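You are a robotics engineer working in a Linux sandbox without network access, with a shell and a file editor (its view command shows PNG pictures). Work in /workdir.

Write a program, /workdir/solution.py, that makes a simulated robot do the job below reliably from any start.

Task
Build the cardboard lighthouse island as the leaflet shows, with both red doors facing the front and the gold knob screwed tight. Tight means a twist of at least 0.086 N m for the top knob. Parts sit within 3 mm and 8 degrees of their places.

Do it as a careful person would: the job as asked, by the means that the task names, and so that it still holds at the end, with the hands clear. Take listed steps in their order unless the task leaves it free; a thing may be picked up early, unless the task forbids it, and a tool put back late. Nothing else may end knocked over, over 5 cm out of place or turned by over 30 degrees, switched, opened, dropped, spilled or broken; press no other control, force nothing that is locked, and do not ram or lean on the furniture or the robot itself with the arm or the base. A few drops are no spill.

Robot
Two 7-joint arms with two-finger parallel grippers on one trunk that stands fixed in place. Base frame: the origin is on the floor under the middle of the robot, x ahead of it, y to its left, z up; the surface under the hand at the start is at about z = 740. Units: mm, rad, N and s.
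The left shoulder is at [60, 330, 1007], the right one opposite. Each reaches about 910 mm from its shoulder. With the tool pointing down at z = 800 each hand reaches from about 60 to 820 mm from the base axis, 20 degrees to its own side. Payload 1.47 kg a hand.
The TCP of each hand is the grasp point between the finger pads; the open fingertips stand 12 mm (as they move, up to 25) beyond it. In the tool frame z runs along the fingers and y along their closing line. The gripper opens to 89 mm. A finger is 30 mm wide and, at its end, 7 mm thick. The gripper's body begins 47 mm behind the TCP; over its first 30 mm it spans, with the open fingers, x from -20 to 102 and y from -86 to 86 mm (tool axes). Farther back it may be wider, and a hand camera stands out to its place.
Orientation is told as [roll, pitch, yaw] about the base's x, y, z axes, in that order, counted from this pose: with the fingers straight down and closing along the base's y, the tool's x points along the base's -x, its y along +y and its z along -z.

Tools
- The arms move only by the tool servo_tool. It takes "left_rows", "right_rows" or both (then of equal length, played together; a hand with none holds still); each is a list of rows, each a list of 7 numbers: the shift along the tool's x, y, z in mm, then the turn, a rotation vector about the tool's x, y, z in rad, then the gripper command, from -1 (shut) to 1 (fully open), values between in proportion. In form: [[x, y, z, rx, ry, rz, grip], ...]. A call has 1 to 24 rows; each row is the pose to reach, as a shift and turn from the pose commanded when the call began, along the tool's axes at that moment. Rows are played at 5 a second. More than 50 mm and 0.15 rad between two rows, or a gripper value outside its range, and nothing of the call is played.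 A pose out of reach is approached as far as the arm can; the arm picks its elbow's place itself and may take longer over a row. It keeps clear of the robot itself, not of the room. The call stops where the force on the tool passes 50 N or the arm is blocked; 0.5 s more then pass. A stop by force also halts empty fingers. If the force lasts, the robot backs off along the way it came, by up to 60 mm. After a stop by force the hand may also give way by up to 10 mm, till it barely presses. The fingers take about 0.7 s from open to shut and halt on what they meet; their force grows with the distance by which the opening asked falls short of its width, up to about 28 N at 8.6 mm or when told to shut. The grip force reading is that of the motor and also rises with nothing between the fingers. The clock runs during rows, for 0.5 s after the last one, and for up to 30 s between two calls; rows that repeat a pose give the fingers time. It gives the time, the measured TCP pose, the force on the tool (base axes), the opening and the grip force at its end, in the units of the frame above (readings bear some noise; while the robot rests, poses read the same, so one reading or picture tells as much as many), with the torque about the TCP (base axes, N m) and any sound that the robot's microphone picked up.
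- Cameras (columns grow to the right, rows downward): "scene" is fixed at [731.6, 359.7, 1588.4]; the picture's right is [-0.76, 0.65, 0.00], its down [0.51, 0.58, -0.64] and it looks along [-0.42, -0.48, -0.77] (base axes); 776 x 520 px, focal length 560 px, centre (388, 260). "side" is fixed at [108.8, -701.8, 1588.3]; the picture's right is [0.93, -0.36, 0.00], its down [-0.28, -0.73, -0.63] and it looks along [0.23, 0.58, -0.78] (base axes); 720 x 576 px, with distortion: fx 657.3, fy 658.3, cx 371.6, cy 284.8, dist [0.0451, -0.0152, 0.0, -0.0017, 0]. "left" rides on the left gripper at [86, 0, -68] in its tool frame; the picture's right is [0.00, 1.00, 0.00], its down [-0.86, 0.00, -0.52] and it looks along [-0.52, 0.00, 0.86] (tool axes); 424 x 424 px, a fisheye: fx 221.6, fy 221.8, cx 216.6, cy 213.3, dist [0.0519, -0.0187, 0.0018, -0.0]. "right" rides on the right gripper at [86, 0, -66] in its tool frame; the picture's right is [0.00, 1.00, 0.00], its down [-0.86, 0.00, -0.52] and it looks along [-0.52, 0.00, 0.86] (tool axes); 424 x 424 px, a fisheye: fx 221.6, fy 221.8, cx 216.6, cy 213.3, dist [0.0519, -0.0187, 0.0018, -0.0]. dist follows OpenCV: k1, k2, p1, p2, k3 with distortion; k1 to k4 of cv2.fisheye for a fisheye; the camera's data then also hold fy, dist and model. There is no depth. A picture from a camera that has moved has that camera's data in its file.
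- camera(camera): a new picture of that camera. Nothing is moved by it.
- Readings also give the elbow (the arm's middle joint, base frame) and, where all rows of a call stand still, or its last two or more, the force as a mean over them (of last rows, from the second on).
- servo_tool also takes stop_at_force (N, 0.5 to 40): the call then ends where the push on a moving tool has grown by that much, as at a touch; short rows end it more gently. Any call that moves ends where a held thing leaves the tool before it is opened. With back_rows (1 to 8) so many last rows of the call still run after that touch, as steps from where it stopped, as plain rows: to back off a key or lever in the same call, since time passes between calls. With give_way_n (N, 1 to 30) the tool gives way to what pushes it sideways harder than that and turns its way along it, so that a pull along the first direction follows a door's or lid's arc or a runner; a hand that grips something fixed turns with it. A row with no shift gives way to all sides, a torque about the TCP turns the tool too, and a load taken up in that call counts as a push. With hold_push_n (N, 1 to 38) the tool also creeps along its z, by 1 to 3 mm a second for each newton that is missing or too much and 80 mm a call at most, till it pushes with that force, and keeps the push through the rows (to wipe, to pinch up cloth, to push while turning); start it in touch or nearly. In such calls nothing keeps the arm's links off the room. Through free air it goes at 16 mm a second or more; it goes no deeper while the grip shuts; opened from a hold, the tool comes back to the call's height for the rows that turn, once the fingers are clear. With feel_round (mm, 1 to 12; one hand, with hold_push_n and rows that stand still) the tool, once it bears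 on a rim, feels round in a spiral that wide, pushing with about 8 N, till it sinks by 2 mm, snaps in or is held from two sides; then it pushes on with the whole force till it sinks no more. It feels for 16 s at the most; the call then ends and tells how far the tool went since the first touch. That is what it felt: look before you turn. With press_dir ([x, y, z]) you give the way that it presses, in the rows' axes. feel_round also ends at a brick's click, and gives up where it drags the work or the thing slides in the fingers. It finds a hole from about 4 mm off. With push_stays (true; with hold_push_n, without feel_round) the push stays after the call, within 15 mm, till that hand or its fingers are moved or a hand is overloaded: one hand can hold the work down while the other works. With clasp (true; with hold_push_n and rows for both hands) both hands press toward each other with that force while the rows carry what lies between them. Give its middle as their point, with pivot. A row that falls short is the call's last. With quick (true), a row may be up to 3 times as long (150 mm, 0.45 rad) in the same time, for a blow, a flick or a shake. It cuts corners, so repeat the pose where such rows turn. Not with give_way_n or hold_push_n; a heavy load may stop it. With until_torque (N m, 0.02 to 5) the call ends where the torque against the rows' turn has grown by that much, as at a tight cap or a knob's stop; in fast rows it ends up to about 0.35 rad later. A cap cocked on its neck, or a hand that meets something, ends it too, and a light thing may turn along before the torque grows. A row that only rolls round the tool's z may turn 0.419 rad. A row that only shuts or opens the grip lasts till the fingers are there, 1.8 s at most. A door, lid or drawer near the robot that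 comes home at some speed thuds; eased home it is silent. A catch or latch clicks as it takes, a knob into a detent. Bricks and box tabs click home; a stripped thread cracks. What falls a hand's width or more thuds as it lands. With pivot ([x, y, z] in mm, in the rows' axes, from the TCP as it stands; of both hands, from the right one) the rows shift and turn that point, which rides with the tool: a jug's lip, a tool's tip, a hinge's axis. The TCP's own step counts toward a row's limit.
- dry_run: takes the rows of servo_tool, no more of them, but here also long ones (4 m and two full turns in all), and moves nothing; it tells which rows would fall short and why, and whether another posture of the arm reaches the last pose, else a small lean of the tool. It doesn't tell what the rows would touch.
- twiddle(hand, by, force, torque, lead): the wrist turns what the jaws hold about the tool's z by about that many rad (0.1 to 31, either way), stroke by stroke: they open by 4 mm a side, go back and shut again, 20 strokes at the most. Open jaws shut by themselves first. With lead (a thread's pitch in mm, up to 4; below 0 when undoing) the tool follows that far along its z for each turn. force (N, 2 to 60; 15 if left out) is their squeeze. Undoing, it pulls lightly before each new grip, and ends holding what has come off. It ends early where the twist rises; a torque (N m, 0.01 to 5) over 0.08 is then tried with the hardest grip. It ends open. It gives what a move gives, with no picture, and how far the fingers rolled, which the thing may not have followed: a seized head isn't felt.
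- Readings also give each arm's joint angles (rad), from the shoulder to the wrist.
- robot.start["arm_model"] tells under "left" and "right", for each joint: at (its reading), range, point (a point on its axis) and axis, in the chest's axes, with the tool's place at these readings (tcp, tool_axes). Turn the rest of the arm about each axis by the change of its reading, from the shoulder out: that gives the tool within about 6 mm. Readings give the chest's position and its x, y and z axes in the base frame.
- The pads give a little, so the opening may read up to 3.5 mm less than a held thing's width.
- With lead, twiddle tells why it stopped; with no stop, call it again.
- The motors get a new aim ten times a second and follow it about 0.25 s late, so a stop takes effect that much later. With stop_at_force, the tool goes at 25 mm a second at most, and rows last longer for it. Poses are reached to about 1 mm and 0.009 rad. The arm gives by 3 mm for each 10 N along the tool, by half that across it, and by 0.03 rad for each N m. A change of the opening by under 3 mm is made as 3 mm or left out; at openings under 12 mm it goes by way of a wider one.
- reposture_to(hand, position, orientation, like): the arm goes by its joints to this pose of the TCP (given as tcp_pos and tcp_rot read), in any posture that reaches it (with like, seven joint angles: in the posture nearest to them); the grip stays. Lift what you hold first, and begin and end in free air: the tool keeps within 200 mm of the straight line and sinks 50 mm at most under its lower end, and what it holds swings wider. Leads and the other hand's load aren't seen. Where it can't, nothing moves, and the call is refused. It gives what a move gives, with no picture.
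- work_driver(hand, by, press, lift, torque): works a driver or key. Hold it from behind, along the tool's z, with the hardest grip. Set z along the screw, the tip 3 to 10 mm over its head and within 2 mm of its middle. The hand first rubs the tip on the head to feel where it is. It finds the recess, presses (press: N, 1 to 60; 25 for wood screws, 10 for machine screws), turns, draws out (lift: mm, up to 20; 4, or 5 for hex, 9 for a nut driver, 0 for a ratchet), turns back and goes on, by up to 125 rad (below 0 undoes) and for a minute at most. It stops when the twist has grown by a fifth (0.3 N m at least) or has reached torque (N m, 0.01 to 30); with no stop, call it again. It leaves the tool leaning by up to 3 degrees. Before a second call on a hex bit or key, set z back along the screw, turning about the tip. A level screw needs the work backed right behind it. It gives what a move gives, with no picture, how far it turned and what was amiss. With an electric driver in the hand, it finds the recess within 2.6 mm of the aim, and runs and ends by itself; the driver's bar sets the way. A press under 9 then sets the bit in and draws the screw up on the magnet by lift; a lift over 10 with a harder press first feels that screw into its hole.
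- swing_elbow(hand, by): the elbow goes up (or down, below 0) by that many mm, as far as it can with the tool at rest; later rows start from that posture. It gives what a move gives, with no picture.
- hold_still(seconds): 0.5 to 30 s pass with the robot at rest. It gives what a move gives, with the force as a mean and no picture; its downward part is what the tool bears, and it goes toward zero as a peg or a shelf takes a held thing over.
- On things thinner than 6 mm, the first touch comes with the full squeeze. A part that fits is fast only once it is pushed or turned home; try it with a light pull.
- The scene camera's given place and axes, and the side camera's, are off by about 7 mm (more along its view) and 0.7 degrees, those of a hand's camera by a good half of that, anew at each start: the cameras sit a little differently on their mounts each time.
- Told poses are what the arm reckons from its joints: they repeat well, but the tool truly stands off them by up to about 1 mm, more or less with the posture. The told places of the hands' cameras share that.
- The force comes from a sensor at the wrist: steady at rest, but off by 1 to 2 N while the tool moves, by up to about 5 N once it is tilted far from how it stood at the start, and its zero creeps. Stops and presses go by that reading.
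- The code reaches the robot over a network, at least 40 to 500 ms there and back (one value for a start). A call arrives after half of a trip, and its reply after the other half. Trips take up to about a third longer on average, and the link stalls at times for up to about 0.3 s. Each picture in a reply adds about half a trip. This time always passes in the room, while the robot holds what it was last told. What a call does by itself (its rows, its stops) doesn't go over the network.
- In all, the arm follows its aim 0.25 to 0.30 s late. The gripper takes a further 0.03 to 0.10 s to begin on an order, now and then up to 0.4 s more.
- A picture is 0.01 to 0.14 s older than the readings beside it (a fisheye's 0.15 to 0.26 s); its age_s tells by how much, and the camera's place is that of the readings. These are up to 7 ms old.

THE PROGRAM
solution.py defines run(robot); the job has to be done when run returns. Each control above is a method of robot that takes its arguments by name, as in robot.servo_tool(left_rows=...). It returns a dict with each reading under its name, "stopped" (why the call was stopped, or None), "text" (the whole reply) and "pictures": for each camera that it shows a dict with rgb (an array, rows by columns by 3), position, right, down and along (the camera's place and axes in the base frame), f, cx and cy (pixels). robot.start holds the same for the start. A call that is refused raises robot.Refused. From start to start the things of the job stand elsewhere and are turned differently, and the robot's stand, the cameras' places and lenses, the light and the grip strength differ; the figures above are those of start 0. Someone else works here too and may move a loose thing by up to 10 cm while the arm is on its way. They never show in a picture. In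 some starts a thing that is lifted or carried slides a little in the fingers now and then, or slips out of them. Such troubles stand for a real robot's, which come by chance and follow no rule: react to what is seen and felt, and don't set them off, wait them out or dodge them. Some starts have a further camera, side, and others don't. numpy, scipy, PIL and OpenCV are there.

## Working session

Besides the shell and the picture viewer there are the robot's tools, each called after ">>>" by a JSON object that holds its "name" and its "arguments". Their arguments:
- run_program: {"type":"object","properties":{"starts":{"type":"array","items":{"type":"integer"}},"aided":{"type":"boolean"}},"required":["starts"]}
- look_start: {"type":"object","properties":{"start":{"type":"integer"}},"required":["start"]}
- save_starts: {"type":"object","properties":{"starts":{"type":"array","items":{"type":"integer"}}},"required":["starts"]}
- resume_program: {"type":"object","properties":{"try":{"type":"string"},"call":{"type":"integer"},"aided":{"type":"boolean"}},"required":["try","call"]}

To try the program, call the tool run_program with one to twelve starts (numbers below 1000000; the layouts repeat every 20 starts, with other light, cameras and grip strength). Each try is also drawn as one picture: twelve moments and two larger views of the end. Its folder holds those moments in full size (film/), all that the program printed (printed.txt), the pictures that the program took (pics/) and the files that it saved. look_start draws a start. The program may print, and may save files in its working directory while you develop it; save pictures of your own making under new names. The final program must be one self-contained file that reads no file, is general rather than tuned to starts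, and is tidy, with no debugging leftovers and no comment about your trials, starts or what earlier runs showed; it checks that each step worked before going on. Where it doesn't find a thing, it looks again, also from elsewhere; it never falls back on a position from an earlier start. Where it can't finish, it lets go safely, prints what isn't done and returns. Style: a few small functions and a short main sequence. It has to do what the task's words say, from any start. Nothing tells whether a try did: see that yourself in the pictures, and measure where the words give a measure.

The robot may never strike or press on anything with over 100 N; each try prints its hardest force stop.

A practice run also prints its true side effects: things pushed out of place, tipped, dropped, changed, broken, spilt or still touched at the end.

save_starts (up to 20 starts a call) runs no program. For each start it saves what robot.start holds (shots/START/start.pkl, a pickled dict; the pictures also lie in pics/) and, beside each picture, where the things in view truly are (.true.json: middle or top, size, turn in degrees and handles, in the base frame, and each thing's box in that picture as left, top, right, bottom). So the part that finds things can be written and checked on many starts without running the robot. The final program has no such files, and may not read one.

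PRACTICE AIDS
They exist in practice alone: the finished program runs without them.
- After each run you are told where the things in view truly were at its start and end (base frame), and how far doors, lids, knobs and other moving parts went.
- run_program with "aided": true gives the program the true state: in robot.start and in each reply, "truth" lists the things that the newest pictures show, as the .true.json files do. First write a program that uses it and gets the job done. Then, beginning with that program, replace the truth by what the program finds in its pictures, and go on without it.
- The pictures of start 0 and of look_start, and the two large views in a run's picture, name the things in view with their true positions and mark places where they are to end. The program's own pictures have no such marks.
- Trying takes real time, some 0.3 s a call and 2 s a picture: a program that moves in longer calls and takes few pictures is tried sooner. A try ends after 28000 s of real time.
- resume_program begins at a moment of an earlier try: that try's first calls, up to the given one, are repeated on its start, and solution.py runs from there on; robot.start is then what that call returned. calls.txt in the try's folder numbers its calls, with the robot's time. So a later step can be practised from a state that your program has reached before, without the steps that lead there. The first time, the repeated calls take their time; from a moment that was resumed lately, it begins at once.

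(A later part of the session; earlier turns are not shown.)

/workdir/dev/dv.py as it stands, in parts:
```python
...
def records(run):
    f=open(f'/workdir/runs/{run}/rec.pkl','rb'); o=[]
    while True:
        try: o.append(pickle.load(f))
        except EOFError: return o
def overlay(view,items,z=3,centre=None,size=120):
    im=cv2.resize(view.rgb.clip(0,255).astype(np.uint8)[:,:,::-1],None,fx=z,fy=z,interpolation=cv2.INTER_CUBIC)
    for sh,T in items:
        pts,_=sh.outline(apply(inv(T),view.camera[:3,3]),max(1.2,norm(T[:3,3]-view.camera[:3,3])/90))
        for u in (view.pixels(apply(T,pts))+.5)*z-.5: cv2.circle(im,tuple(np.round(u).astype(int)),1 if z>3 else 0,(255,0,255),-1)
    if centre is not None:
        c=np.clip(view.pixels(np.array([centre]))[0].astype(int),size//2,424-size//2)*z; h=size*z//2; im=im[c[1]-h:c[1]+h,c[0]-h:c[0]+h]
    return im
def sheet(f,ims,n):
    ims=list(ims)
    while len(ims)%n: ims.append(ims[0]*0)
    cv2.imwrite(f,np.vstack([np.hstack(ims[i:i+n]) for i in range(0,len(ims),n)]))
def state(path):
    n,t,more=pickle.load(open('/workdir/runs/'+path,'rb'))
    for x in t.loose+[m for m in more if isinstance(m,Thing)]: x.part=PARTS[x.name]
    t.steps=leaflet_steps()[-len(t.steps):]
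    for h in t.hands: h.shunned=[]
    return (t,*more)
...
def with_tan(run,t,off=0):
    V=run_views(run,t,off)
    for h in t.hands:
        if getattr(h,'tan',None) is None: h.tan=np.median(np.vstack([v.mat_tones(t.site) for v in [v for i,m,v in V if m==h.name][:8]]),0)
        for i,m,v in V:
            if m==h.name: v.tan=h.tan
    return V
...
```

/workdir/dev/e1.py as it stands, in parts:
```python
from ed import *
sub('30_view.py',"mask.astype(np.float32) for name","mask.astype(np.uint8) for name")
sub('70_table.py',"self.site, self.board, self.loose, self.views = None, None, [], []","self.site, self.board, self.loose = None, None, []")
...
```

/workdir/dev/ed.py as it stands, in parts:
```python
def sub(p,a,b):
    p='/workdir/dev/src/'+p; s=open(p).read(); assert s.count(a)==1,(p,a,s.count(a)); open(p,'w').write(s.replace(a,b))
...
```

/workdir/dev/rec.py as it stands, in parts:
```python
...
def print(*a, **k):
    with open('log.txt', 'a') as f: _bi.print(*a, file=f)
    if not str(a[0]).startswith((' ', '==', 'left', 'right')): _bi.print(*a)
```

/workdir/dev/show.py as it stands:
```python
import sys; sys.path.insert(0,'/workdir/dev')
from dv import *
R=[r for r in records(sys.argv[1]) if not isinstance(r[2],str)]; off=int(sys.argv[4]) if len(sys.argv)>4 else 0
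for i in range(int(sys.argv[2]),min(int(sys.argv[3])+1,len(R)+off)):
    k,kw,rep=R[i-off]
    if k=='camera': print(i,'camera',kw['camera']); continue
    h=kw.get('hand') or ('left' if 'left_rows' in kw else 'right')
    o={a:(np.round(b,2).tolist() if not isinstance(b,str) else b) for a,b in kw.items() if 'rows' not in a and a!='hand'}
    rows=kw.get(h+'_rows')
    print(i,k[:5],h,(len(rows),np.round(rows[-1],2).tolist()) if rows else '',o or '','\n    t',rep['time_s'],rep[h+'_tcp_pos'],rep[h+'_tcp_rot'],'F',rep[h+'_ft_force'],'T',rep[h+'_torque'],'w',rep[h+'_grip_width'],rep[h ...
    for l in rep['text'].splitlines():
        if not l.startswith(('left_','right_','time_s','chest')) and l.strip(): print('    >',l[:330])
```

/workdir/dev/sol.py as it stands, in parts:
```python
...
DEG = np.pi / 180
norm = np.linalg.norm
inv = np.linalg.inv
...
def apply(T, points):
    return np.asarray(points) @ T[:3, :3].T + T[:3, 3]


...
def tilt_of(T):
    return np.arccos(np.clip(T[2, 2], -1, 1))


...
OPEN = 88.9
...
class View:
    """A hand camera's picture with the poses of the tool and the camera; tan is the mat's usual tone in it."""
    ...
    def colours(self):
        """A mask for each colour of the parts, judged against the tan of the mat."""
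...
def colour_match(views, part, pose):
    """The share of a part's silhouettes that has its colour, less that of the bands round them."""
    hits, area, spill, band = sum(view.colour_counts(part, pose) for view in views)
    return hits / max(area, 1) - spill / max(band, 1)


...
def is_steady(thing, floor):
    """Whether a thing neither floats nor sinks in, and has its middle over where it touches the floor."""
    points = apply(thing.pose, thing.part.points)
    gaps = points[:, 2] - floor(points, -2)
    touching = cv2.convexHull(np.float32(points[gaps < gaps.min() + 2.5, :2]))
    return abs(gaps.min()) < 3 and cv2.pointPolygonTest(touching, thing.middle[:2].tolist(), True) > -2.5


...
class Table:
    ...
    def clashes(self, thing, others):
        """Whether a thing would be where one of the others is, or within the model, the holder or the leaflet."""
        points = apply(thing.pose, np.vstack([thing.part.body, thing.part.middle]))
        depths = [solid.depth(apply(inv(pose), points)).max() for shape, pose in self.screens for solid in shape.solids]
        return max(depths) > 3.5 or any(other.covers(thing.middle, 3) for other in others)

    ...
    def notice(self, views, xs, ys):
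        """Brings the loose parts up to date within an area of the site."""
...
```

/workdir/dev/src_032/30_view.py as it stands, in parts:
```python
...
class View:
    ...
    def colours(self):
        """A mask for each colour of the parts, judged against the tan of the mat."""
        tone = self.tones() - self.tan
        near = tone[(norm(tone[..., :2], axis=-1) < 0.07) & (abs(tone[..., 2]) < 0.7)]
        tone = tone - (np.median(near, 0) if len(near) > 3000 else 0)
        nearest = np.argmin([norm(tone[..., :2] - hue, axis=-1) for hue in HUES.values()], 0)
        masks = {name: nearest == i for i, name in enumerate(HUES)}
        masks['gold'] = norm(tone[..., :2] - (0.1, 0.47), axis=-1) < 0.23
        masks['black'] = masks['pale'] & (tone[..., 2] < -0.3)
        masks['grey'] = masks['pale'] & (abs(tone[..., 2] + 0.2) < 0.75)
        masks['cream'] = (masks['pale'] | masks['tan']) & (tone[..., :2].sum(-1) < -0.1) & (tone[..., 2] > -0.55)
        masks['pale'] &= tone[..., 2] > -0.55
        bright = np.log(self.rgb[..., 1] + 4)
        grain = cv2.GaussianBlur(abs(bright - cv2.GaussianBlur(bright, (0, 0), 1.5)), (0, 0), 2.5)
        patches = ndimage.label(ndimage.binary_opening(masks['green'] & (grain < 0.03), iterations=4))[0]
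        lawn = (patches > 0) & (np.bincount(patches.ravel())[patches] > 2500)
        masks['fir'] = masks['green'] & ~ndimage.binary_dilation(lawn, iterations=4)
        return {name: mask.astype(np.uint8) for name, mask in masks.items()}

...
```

View /workdir/v/a.png

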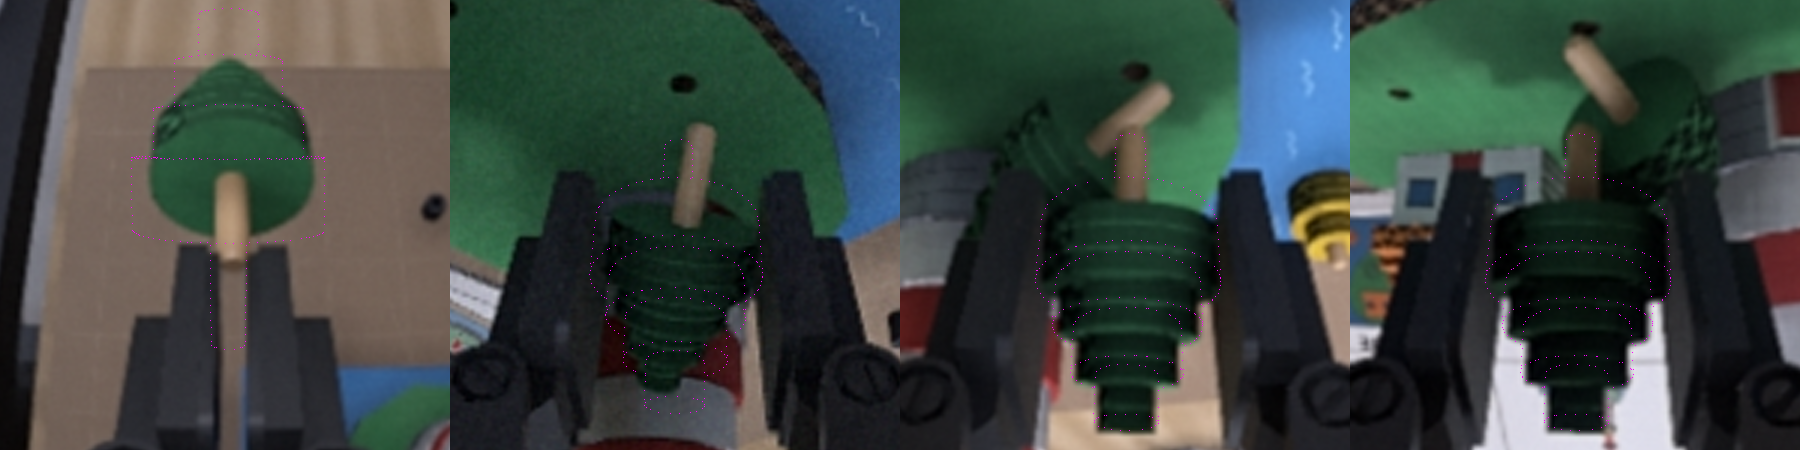

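```bash
cd /workdir/dev; cat > t33.py <<'E'
from dv import *
import sol
run='032_start105'; t,=state(f'{run}/state_4.pkl'); V=with_tan(run,t); p=apply(t.board@t.steps[0].place,(15,8,25))
print([(i,h,round(norm(v.camera[:3,3]-p))) for i,h,v in V if 505<i<640])
t.loose=[x for x in t.loose if x.name!='fir tree']
ims=[]
for ids in eval(sys.argv[1]):
    vs=[v for i,m,v in V if i in ids]
    bf=sol.best_fit
    def spy(views,screens,floor,guesses,count):
        g=list(guesses); r=bf(views,screens,floor,g,count)
        for x in r:
            if x.name=='fir tree': print('  ',len(views),len(g),g[0][0].middle,'->',f'{x.match:.2f} {x.evidence:.1f}',x.middle,round(tilt_of(x.pose)/DEG),is_steady(x,floor), t.clashes(x,[]), round(colour_match(views,x.part,x.pose),2))
        return r
    t.loose=[x for x in t.loose if x.name!='fir tree']
    sol.best_fit=spy; t.notice(vs,*np.add.outer(apply(inv(t.site),p)[:2],(-90,90))); sol.best_fit=bf
    for v in vs[:4]:
        ims.append(overlay(v,[(x.part,x.pose) for x in t.loose if x.name=='fir tree'],3,p,120))
        w=View({**v.lens,'rgb':v.rgb*0.6+v.colours['fir'][...,None]*np.array([120,0,0])},v.tool,inv(v.tool)@v.camera,OPEN); ims.append(overlay(w,[],3,p,120))
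sheet('/workdir/v/a.png',ims,4)
E
OMP_NUM_THREADS=1 python3 t33.py "[(508,510,513,519)]"
```

```text
[(506, 'left', 174), (508, 'left', 221), (510, 'left', 262), (513, 'left', 267), (519, 'right', 212), (523, 'right', 330), (525, 'right', 264), (535, 'right', 147), (539, 'right', 141), (543, 'right', 137), (548, 'right', 180), (550, 'right', 212), (553, 'right', 210), (557, 'right', 231), (563, 'right', 212), (569, 'left', 336), (573, 'left', 308), (575, 'left', 307), (579, 'left', 309), (583, 'left', 352), (587, 'left', 409), (591, 'left', 408), (594, 'left', 502), (600, 'right', 325), (604, 'right', 306), (608, 'right', 321), (612, 'right', 300), (616, 'right', 417), (620, 'right', 474), (624, 'right', 426), (627, 'right', 535), (633, 'right', 286), (639, 'left', 336)]
```

View /workdir/v/a.png

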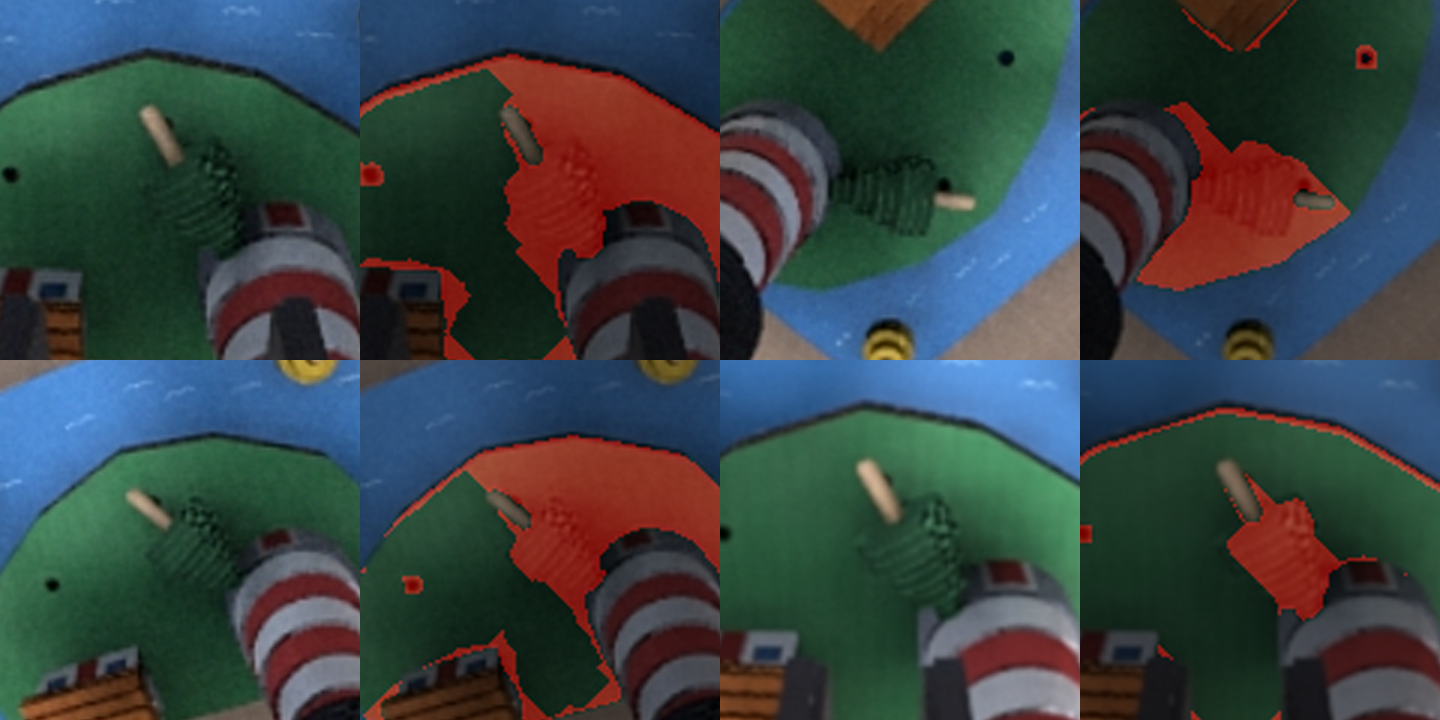

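```bash
cd /workdir/dev; python3 - <<'E'
from ed import *
sub('30_view.py','''        lawn = (patches > 0) & (np.bincount(patches.ravel())[patches] > 2500)
''','''        shore = ndimage.binary_dilation(ndimage.binary_opening(masks['blue'], iterations=2), iterations=8)
        lawn = (patches > 0) & (np.bincount(patches.ravel(), 1 + 8 * shore.ravel())[patches] > 2500)
''')
E
python3 build.py; sed -i 's/^ims=\[\]/ims=[]\nsp=sol.spots\ndef spy2(*a):\n    for c,s in sp(*a): print("  spot",c,s); yield c,s\nsol.spots=spy2/' t33.py; OMP_NUM_THREADS=1 python3 t33.py "[(508,510,513,519)]"
```

```text
1821 lines
[(506, 'left', 174), (508, 'left', 221), (510, 'left', 262), (513, 'left', 267), (519, 'right', 212), (523, 'right', 330), (525, 'right', 264), (535, 'right', 147), (539, 'right', 141), (543, 'right', 137), (548, 'right', 180), (550, 'right', 212), (553, 'right', 210), (557, 'right', 231), (563, 'right', 212), (569, 'left', 336), (573, 'left', 308), (575, 'left', 307), (579, 'left', 309), (583, 'left', 352), (587, 'left', 409), (591, 'left', 408), (594, 'left', 502), (600, 'right', 325), (604, 'right', 306), (608, 'right', 321), (612, 'right', 300), (616, 'right', 417), (620, 'right', 474), (624, 'right', 426), (627, 'right', 535), (633, 'right', 286), (639, 'left', 336)]
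  spot fir [413.66 -72.54 792.69]
   4 2 [413.66 -72.54 811.69] -> 0.12 -52.6 [414.87 -70.88 817.27] 1 False False 0.29
   4 61 [413.66 -72.54 807.8 ] -> 0.26 3.6 [413.88 -73.35 795.3 ] 94 True True 0.6
   4 61 [413.88 -73.35 807.8 ] -> 0.26 4.8 [413.68 -73.57 795.65] 93 True True 0.59
   4 2 [413.88 -73.35 811.69] -> 0.12 -59.8 [414.82 -71.   817.44] 1 False False 0.29
  spot fir [462.96  -8.29 792.69]
  spot fir [485.83 -27.04 792.69]
  spot fir [403.78 -74.07 818.69]
   4 2 [403.78 -74.07 811.69] -> 0.17 -68.8 [407.36 -72.5  811.94] 1 True False 0.51
   4 61 [403.78 -74.07 807.8 ] -> 0.30 29.3 [409.33 -75.25 797.15] 70 True False 0.6
   4 61 [409.33 -75.25 807.8 ] -> 0.31 36.0 [409.66 -75.2  796.65] 69 True False 0.61
   4 2 [409.33 -75.25 811.69] -> 0.15 -58.9 [409.85 -76.33 811.69] 3 True False 0.39
  spot fir [481.46 -40.29 818.69]
      new fir tree 0.31 [409.66 -75.2  796.65] 69
```

View /workdir/v/a.png

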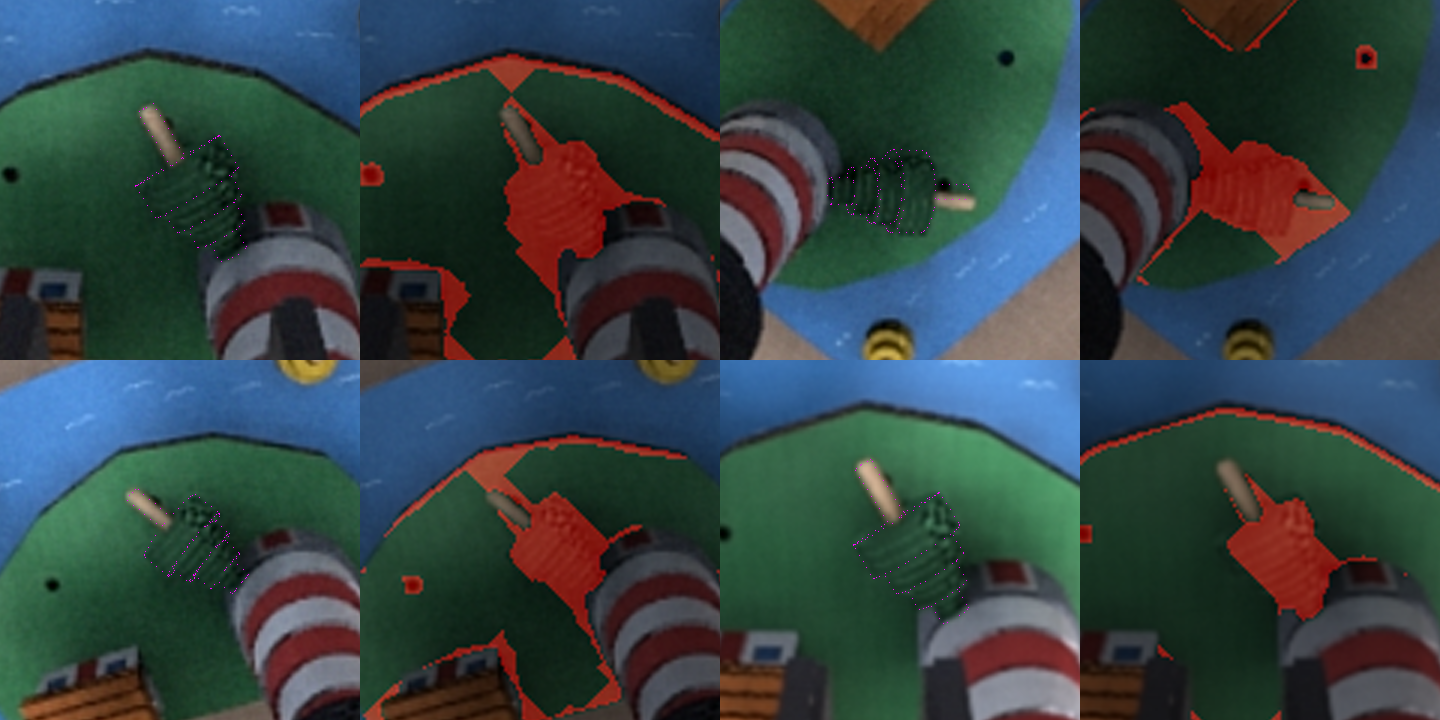

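```bash
cd /workdir/dev; awk '/== cottage roof/,/== chimney/' ../runs/032_start103/log.txt | grep -v 'again \(chim\|fir\)' | cut -c1-165 | grep -v 'board 0.[5-9]. n [0-9]* \[[- ]*0\.[0-9 ]* [- ]*0\.' | head -90
```

```text
== cottage roof 426 1064
      again cottage roof 0.66>0.67 [-0.68  0.35 -0.  ]
   plan None right cost 1.4 match 0.67 lean 0 wound 195 [ 0. -0. 27.] [ 660.8 -400.2  755.7] tilt 0
      grip 42 41.1 15.6 [1.1, 0.0, -0.5]
Trouble with the cottage roof: the cottage roof slipped out.
      new cottage roof 0.47 [ 580.36 -234.37  778.98] 102
      seated 0.00 [-0.23 -0.06 -2.47] [ 0.2   0.88 -1.67]
      again cottage roof 0.47>0.29 [-0.67  1.13  0.87]
      new cottage roof 0.29 [ 579.68 -233.24  779.85] 101
   plan None right cost 9.4 match 0.29 lean 41 wound 169 [-6.  0. 26.] [ 579.7 -233.2  779.9] tilt 101
Trouble with the cottage roof: the fingers met something beside the cottage roof.
      seated 0.00 [ 0.87  0.38 -1.49] [-1.21  2.21  0.88]
      again cottage roof 0.29>0.15 [0.77 0.28 0.79]
      new cottage roof 0.43 [ 578.93 -239.18  767.99] 30
Trouble with the cottage roof: the cottage roof is no longer where it was.
      again cottage roof 0.43>0.27 [ 2.55 -1.57  1.25]
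      new cottage roof 0.27 [ 581.48 -240.75  769.23] 25
      seated 0.00 [-3.11  0.76 -2.3 ] [-0.07  0.88  0.49]
      again cottage roof 0.27>0.23 [0.34 0.2  2.1 ]
      new cottage roof 0.36 [ 586.74 -236.84  775.81] 68
Trouble with the cottage roof: the cottage roof is no longer where it was.
      again cottage roof 0.36>0.22 [ 1.    0.07 -3.47]
      new cottage roof 0.50 [ 582.73 -239.1   776.97] 164
      seated 0.00 [-1.4  2.8 -3. ] [-1.74 -1.36  0.82]
      again cottage roof 0.50>0.26 [-0.2  -0.5   0.29]
      new cottage roof 0.26 [ 582.53 -239.6   777.26] 162
   plan hand_over right cost 3.8 match 0.26 lean 54 wound 153 [-2.  0. 11.] [ 582.5 -239.6  777.3] tilt 162
      grip 54 55.3 16.7 [1.0, -0.1, 2.9]
      held 0.30/0.43 [ 0.6 -0.   0.9  2.1  0.9 -1.1] 55.3
      offered 0.20 [-2.9   2.68  1.07] [60, 63] 289 220
      grip 42 42.0 17.5 [1.5, 0.5, 0.4]
      held 0.16/0.16 [ 0.7  0.5  0.6 -0.1 -0.   0.2] 42.0
      push left 32.2 lowest -1.0 meets 27.6 [ 0.02 -0.34] [1.7, -2.0, 3.7]
      held 0.16/0.16 [ 0.1  0.4  0.1 -0.2 -0.2  0.3] 41.7
      stuck at 32.4 > 27.6 meets 27.6 [0.33 4.3 ]
      push left 27.5 lowest -1.0 meets 27.6 [0.14 4.85] [-0.2, 1.0, 3.9]
      held 0.17/0.17 [ 0.9 -0.8  0.9 -0.1  0.4  0.4] 42.0
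      stuck at 26.4 > 27.6 meets 27.6 [1.21 2.09]
      push left 28.1 lowest -1.0 meets 27.6 [0.43 1.75] [-1.8, 4.6, 4.4]
      held 0.14/0.14 [ 0.  -0.3  0.  -0.3  0.8  0.6] 42.0
      stuck at 27.9 > 27.6 meets 27.6 [1.8 2.3]
      push left 28.0 lowest -1.0 meets 27.6 [0.78 0.58] [-0.9, 6.6, 5.8]
      held 0.18/0.18 [ 0.1  0.3  0.1 -0.1  0.3  0.5] 41.7
      stuck at 28.1 > 27.6 meets 27.6 [0.95 2.7 ]
      push left 27.4 lowest -1.0 meets 27.6 [1.02 0.13] [1.6, 5.7, 5.3]
      held 0.19/0.19 [ 0.  -0.1  0.  -0.1 -0.2  0.3] 41.7
      board 0.62 n 906 [-0.45 -1.7   0.2 ] [ 3.6  -3.74 -8.33]
      stuck at 27.3 > 27.6 meets 27.6 [0.75 2.33]
      push left 27.6 lowest -1.0 meets 27.6 [1.04 1.19] [-0.6, 2.8, 5.3]
      held 0.18/0.18 [-0.1 -0.2 -0.1 -0.  -0.   0.1] 42.3
      board 0.61 n 905 [-0.7  -2.05 -0.09] [ 2.58 -3.41 -8.58]
      stuck at 27.7 > 27.6 meets 27.6 [0.95 2.39]
      push left 27.7 lowest -1.0 meets 27.6 [1.07 3.26] [-1.4, 3.1, 6.6]
      held 0.19/0.19 [ 0.  -0.2  0.  -0.1 -0.   0.2] 42.3
      stuck at 27.6 > 27.6 meets 27.6 [1.52 2.42]
      push left 27.4 lowest -1.0 meets 27.6 [-0.54  1.87] [-2.8, 6.1, 6.4]
      held 0.20/0.20 [-0.   0.2 -0.   0.  -0.1  0.1] 42.0
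      stuck at 27.8 > 27.6 meets 27.6 [1.46 2.68]
      push left 27.1 lowest -1.0 meets 27.6 [-0.04  0.72] [-2.5, 7.5, 6.2]
      held 0.19/0.19 [ 0.  -0.2  0.  -0.  -0.1  0.1] 42.0
      stuck at 27.1 > 27.6 meets 27.6 [1.7  2.15]
      push left 27.6 lowest -1.0 meets 27.6 [ 1.65 -0.17] [-1.6, 7.1, 6.9]
      held 0.20/0.20 [-0.   0.2 -0.   0.   0.5  0.1] 41.7
      stuck at 27.4 > 27.6 meets 27.6 [1.14 1.96]
      push left 27.9 lowest -1.0 meets 27.6 [ 2.31 -0.19] [-1.4, 3.5, 6.9]
      held 0.19/0.19 [ 0.  -0.2  0.  -0.   0.4  0.1] 42.3
      stuck at 27.9 > 27.6 meets 27.6 [1.45 2.18]
      push left 28.0 lowest -1.0 meets 27.6 [3.53 2.04] [-1.3, 3.4, 6.7]
      held 0.20/0.20 [-0.  -0.1 -0.   0.1 -0.1  0.1] 42.3
      stuck at 27.9 > 27.6 meets 27.6 [1.49 2.57]
      push left 27.4 lowest -1.0 meets 27.6 [3.31 4.01] [-1.1, 3.2, 6.7]
      held 0.18/0.18 [ 0.  -0.2  0.  -0.  -0.1  0.1] 42.3
      stuck at 27.7 > 27.6 meets 27.6 [1.75 2.64]
      push left 27.7 lowest -1.0 meets 27.6 [1.82 3.53] [-0.7, 0.4, 6.8]
      held 0.20/0.20 [-0.1 -0.  -0.1  0.  -0.2  0. ] 42.3
      board 0.61 n 912 [ 0.16 -1.06 -0.1 ] [ 3.26 -3.54 -4.14]
      stuck at 27.6 > 27.6 meets 27.6 [1.6  2.72]
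      push left 27.5 lowest -1.0 meets 27.6 [0.11 3.99] [-1.8, 2.6, 6.6]
      held 0.21/0.21 [-0.  -0.1 -0.   0.  -0.1  0.1] 42.3
      stuck at 27.6 > 27.6 meets 27.6 [1.79 2.79]
Trouble with the cottage roof: the cottage roof doesn't go on.
      held 0.18/0.18 [-0.2  0.8 -0.2  0.1  1.1 -0.6] 41.1
      board 0.12 n 968 [ 0.2  -0.31  0.87] [-1.12  0.99  0.28]
      board 0.13 n 949 [1.26 6.11 0.37] [ 0.7  -2.62 62.69]
Trouble with the cottage roof: the base is no longer where it was.
      seated 0.00 [-0.7  -0.12  0.72] [-1.    0.15  2.93]
      again cottage roof 0.50>0.23 [ 0.98 -0.47 -0.  ]
      new cottage roof 0.65 [342.94 244.31 757.35] 179
   plan hand_over left cost 4.2 match 0.65 lean 59 wound 91 [-2.  0. 18.] [342.9 244.3 757.3] tilt 179
      grip 54 53.2 13.2 [1.1, 0.1, 0.2]
```

```bash
cd /workdir/dev; python3 - <<'E'
from dv import *
R=[r for r in records('032_start103') if not isinstance(r[2],str)]
for i in range(426,700):
    k,kw,rep=R[i]
    if k=='servo_tool' and 'hold_push_n' in kw: last=i if i<620 else last
print(last)
E
python3 show.py 032_start103 566 590 | grep -v 'joints\|head pan' | cut -c1-170
```

```text
586
566 servo left (6, [0.0, -0.0, 0.0, -0.0, 0.0, 0.0, -0.16]) {'hold_push_n': 7, 'press_dir': [0.15, 0.03, 0.99]} 
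    t 1349.9 [517.2, -98.7, 861.7] [-0.028, -0.147, 1.597] F [-1.6, 7.1, 6.9] T [0.08, 0.16, -0.01] w 41.7 16.3
567 camera left
568 servo left (2, [-0.44, -0.08, -2.97, 0.0, -0.0, -0.0, -0.16])  
    t 1351.7 [517.2, -98.8, 861.7] [-0.028, -0.147, 1.597] F [-0.1, 4.8, 2.5] T [0.06, 0.08, 0.0] w 41.7 16.1
569 servo left (12, [4.73, 3.52, 28.21, -0.0, -0.01, 0.0, -0.16]) {'stop_at_force': 6} 
    t 1353.5 [516.7, -99.7, 862.0] [-0.031, -0.154, 1.594] F [1.1, 0.4, 0.6] T [-0.06, 0.07, 0.03] w 41.7 17.3
    > stopped in row 6 (left hand): the force on the tool changed by as much as was asked; the commanded pose now lies on the row's line, as far along as the tool got
570 servo left (6, [-0.0, 0.0, 0.0, 0.0, -0.0, -0.0, -0.16]) {'hold_push_n': 7, 'press_dir': [0.15, 0.03, 0.99]} 
    t 1355.4 [516.8, -99.6, 861.9] [-0.031, -0.152, 1.593] F [-1.4, 3.5, 6.9] T [-0.07, 0.15, 0.0] w 42.3 18.3
571 camera left
572 servo left (2, [-0.45, -0.09, -2.96, 0.0, -0.0, -0.0, -0.16])  
    t 1357.2 [516.8, -99.7, 862.0] [-0.031, -0.153, 1.594] F [0.2, 1.0, 2.7] T [-0.05, 0.1, 0.02] w 41.7 17.0
573 servo left (12, [6.81, 4.56, 27.95, -0.01, -0.01, 0.0, -0.16]) {'stop_at_force': 6} 
    t 1358.7 [516.6, -100.2, 862.3] [-0.035, -0.169, 1.6] F [1.0, 0.8, 0.6] T [-0.07, 0.09, 0.02] w 41.7 16.4
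    > stopped in row 5 (left hand): the force on the tool changed by as much as was asked; the commanded pose now lies on the row's line, as far along as the tool got
574 servo left (6, [0.0, -0.0, -0.0, 0.0, -0.0, 0.0, -0.16]) {'hold_push_n': 7, 'press_dir': [0.17, 0.03, 0.99]} 
    t 1360.9 [516.7, -100.2, 862.2] [-0.035, -0.168, 1.6] F [-1.3, 3.4, 6.7] T [-0.09, 0.18, 0.0] w 42.3 18.5
575 camera left
576 servo left (2, [-0.5, -0.1, -2.96, 0.0, -0.0, 0.0, -0.16])  
    t 1362.7 [516.7, -100.2, 862.3] [-0.035, -0.169, 1.6] F [-0.2, 1.4, 2.4] T [-0.08, 0.07, 0.01] w 41.7 16.4
577 servo left (12, [8.88, 3.99, 27.45, -0.01, 0.0, 0.01, -0.16]) {'stop_at_force': 6} 
    t 1364.1 [517.0, -100.4, 862.2] [-0.026, -0.175, 1.597] F [1.4, 0.3, 0.7] T [-0.07, 0.07, 0.02] w 41.7 16.4
    > stopped in row 4 (left hand): the force on the tool changed by as much as was asked; the commanded pose now lies on the row's line, as far along as the tool got
578 servo left (6, [0.0, -0.0, 0.0, -0.0, 0.0, -0.0, -0.16]) {'hold_push_n': 7, 'press_dir': [0.17, 0.03, 0.98]} 
    t 1366.0 [517.1, -100.4, 862.0] [-0.026, -0.173, 1.597] F [-1.1, 3.2, 6.7] T [-0.07, 0.16, 0.01] w 42.3 18.4
579 camera left
580 servo left (2, [-0.52, -0.08, -2.95, -0.0, -0.0, -0.0, -0.16])  
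    t 1367.8 [517.1, -100.4, 862.1] [-0.026, -0.173, 1.597] F [0.4, 1.2, 2.8] T [-0.08, 0.12, 0.02] w 41.7 17.0
581 servo left (12, [9.64, 2.56, 27.34, -0.0, 0.01, 0.0, -0.16]) {'stop_at_force': 6} 
    t 1369.0 [517.2, -101.9, 862.3] [-0.026, -0.178, 1.601] F [1.4, -0.7, 0.3] T [-0.08, 0.07, 0.03] w 41.7 17.1
    > stopped in row 3 (left hand): the force on the tool changed by as much as was asked; the commanded pose now lies on the row's line, as far along as the tool got
582 servo left (6, [0.0, -0.0, -0.0, -0.0, -0.0, -0.0, -0.16]) {'hold_push_n': 7, 'press_dir': [0.18, 0.03, 0.98]} 
    t 1370.9 [517.2, -101.7, 862.1] [-0.028, -0.173, 1.601] F [-0.7, 0.4, 6.8] T [-0.17, 0.11, 0.01] w 42.3 18.3
583 camera left
584 servo left (2, [-0.52, -0.08, -2.95, 0.0, -0.0, -0.0, -0.16])  
    t 1372.7 [517.1, -101.7, 862.1] [-0.028, -0.173, 1.601] F [0.9, -1.9, 2.8] T [-0.17, 0.06, 0.02] w 41.7 16.3
585 servo left (12, [8.94, 0.7, 27.39, -0.0, 0.01, 0.01, -0.16]) {'stop_at_force': 6} 
    t 1373.8 [517.3, -101.8, 862.2] [-0.024, -0.176, 1.593] F [0.6, -0.5, 0.2] T [-0.08, 0.08, 0.03] w 41.7 16.8
    > stopped in row 2 (left hand): the force on the tool changed by as much as was asked; the commanded pose now lies on the row's line, as far along as the tool got
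586 servo left (6, [0.0, 0.0, 0.0, 0.0, -0.0, 0.0, -0.16]) {'hold_push_n': 7, 'press_dir': [0.18, 0.02, 0.98]} 
    t 1375.7 [517.4, -101.8, 862.1] [-0.024, -0.175, 1.593] F [-1.8, 2.6, 6.6] T [-0.07, 0.17, 0.0] w 42.3 18.1
587 camera left
588 servo left (2, [-0.52, -0.07, -2.95, -0.0, -0.0, 0.0, -0.16])  
    t 1377.5 [517.3, -101.8, 862.2] [-0.024, -0.176, 1.593] F [-0.4, 1.0, 2.9] T [-0.1, 0.11, 0.01] w 41.7 17.2
589 servo left (22, [-568.18, 222.21, -136.0, -0.19, 0.09, -1.97, -0.16])  
    t 1382.6 [277.8, 429.0, 1089.2] [-0.002, -0.002, -2.712] F [0.8, -0.3, 0.0] T [0.01, 0.12, -0.01] w 42.0 16.3
    > heard: thud
590 servo left (1, [0.0, -0.0, 0.0, 0.0, 0.0, 0.0, -0.16])  
    t 1383.5 [277.7, 429.0, 1089.1] [0.0, -0.002, -2.712] F [0.9, -0.3, 0.0] T [0.03, 0.13, 0.0] w 42.0 16.6
```

```bash
cd /workdir/dev; awk '/sail doesn.t go on/,/== cottage roof/' ../runs/032_start104/log.txt | grep -v 'again \(chim\|fir\|cott\)\|  board' | cut -c1-165 | head -70; cat ../runs/032_start104/states.txt | tail -6 | tr '\n' ';'
```

```text
Trouble with the sail: the sail doesn't go on.
      short right [ 1.46 -1.04 -1.35  2.61 -1.11  1.22 -0.75]
Trouble with the sail: the right hand didn't arrive (out of reach).
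      short right [-0.56 -0.8   0.09  2.35  0.05  1.6  -0.07]
      held 0.32/0.32 [ 0.7  0.6  0.5 -0.3  0.1  0.2] 5.8
      push left 22.8 lowest -1.0 meets 15.6 [1.08 0.58] [-0.3, 0.1, 3.5]
      held 0.30/0.30 [ 0.3  0.4  0.2 -0.6  0.   0.2] 5.8
      stuck at 23.2 > 15.6 meets 15.6 [0.35 3.74]
      push left 16.1 lowest -1.0 meets 15.6 [0.84 0.02] [-0.7, 0.4, 3.9]
      held 0.33/0.33 [ 1.4 -0.   1.1 -0.1 -0.1  0.1] 5.8
      stuck at 15.3 > 15.6 meets 15.6 [ 1.28 -2.01]
      push left 15.3 lowest -1.0 meets 15.6 [0.75 0.51] [-0.4, 0.5, 3.7]
      held 0.33/0.33 [ 0.3  0.1  0.2 -0.1  0.4  0.3] 5.8
      stuck at 15.3 > 15.6 meets 15.6 [ 2.27 -0.4 ]
      push left 15.3 lowest -1.0 meets 15.6 [0.22 0.17] [-0.8, 0.6, 4.4]
      held 0.33/0.33 [ 0.   0.5  0.  -0.4 -0.   0.1] 6.1
      stuck at 15.2 > 15.6 meets 15.6 [0.13 1.71]
      push left 15.3 lowest -1.0 meets 15.6 [1.47 0.26] [-1.3, -0.8, 6.3]
      held 0.32/0.32 [ 0.   0.5  0.  -0.1 -0.1 -0.1] 6.1
      stuck at 15.1 > 15.6 meets 15.6 [-0.43  0.12]
      push left 14.9 lowest -1.0 meets 15.6 [ 1.34 -0.78] [-0.9, -1.0, 6.1]
      held 0.30/0.30 [ 0.1 -0.3  0.1 -0.2 -0.1  0.1] 6.1
      stuck at 15.1 > 15.6 meets 15.6 [ 0.62 -1.71]
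      push left 15.3 lowest -1.0 meets 15.6 [ 0.46 -0.77] [-1.4, -0.9, 7.4]
      held 0.32/0.32 [-0.  -0.3 -0.  -0.3 -0.1  0.2] 6.1
      stuck at 15.3 > 15.6 meets 15.6 [ 1.12 -1.64]
      push left 15.6 lowest -1.0 meets 15.6 [ 0.3  -0.01] [-1.3, -1.0, 6.7]
      held 0.32/0.32 [ 0.   0.2  0.  -0.2  0.   0.1] 6.1
      stuck at 15.3 > 15.6 meets 15.6 [ 1.83 -0.22]
      push left 14.9 lowest -1.0 meets 15.6 [0.9  0.32] [-1.2, -1.7, 6.5]
      held 0.35/0.35 [ 0.1  0.1  0.1 -0.3 -0.1  0.1] 6.1
      stuck at 15.3 > 15.6 meets 15.6 [2.12 1.71]
      push left 14.9 lowest -1.0 meets 15.6 [ 0.86 -1.16] [-1.0, -1.3, 6.6]
      held 0.38/0.38 [ 0.  -0.2  0.  -0.   0.1  0.2] 6.1
      stuck at 14.8 > 15.6 meets 15.6 [1.36 0.71]
      push left -1.5 lowest -1.0 meets 15.6 [0.24 0.75] [0.1, -0.7, 4.5]
      seated 0.00 [-0.31  0.26  0.15] [ 1.71 -0.97  0.06]
      seated 0.00 [-0.01 -0.07 -4.61] [ 1.18 -1.41 -5.45]
      seated 0.04 [-0.17 -0.16  1.13] [ 0.1   0.91 -0.23]
      seated 0.03 [-0.17  0.22 -5.86] [ 1.44 -0.04 -4.47]
Trouble with the sail: the sail is not at its place.
      seated 0.03 [-0.57 -0.15 -1.31] [-4.62  0.43 -2.64]
      new sail 0.36 [492.19 -55.8  784.14] 105
      again sail 0.36>0.38 [-0.98  0.58 -0.4 ]
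      new sail 0.38 [491.21 -55.22 783.74] 103
      again sail 0.38>0.26 [ 1.11 -0.12  1.39]
      new sail 0.26 [492.32 -55.35 785.13] 108
   plan hand_over right cost -0.2 match 0.26 lean 12 wound 98 [-7. -0. 14.] [492.3 -55.3 785.1] tilt 108
      grip 6 0.0 23.0 [-0.6, 0.6, -0.2]
Trouble with the sail: the fingers did not close on the sail.
      seated 0.02 [ 0.23 -0.42  0.81] [-2.06 -0.85  1.55]
      again sail 0.26>0.22 [-0.17 -0.21 -0.71]
      new sail 0.44 [493.06 -53.78 786.52] 85
   drag right [493.06 -53.78 814.18] [ 13.52 -32.65   0.  ] [-0.  0.  0.]
Trouble with the sail: the sail had to be drawn into the open.
      new sail 0.48 [497.46 -65.32 776.2 ] 83
      seated 0.00 [0.17 0.19 1.06] [ 3.03 -0.51  6.13]
      again sail 0.48>0.52 [ 0.17 -0.21 -4.16]
Trouble with the sail: no hand reaches the sail.
      seated 0.00 [-0.2  -0.26 -1.78] [1.88 1.41 2.17]
      new sail 0.51 [498.72 -65.28 776.24] 83
      again sail 0.51>0.50 [-1.11  0.3  -1.25]
      again sail 0.50>0.46 [ 0.7   0.3  -0.06]
Trouble with the sail: no hand reaches the sail.
      seated 0.07 [ 0.03 -0.37 -4.24] [1.75 1.88 3.45]
      new sail 0.52 [498.8  -65.4  776.93] 82
      again sail 0.52>0.51 [-1.7   0.22 -3.51]
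      again sail 0.51>0.53 [ 0.85 -0.35 -2.26]
Trouble with the sail: no hand reaches the sail.
      seated 0.09 [-0.1  -0.39  5.67] [ 2.63 -2.56  1.49]
6 382;5 1104;4 1122;3 1143;2 1165;1 1187;
```

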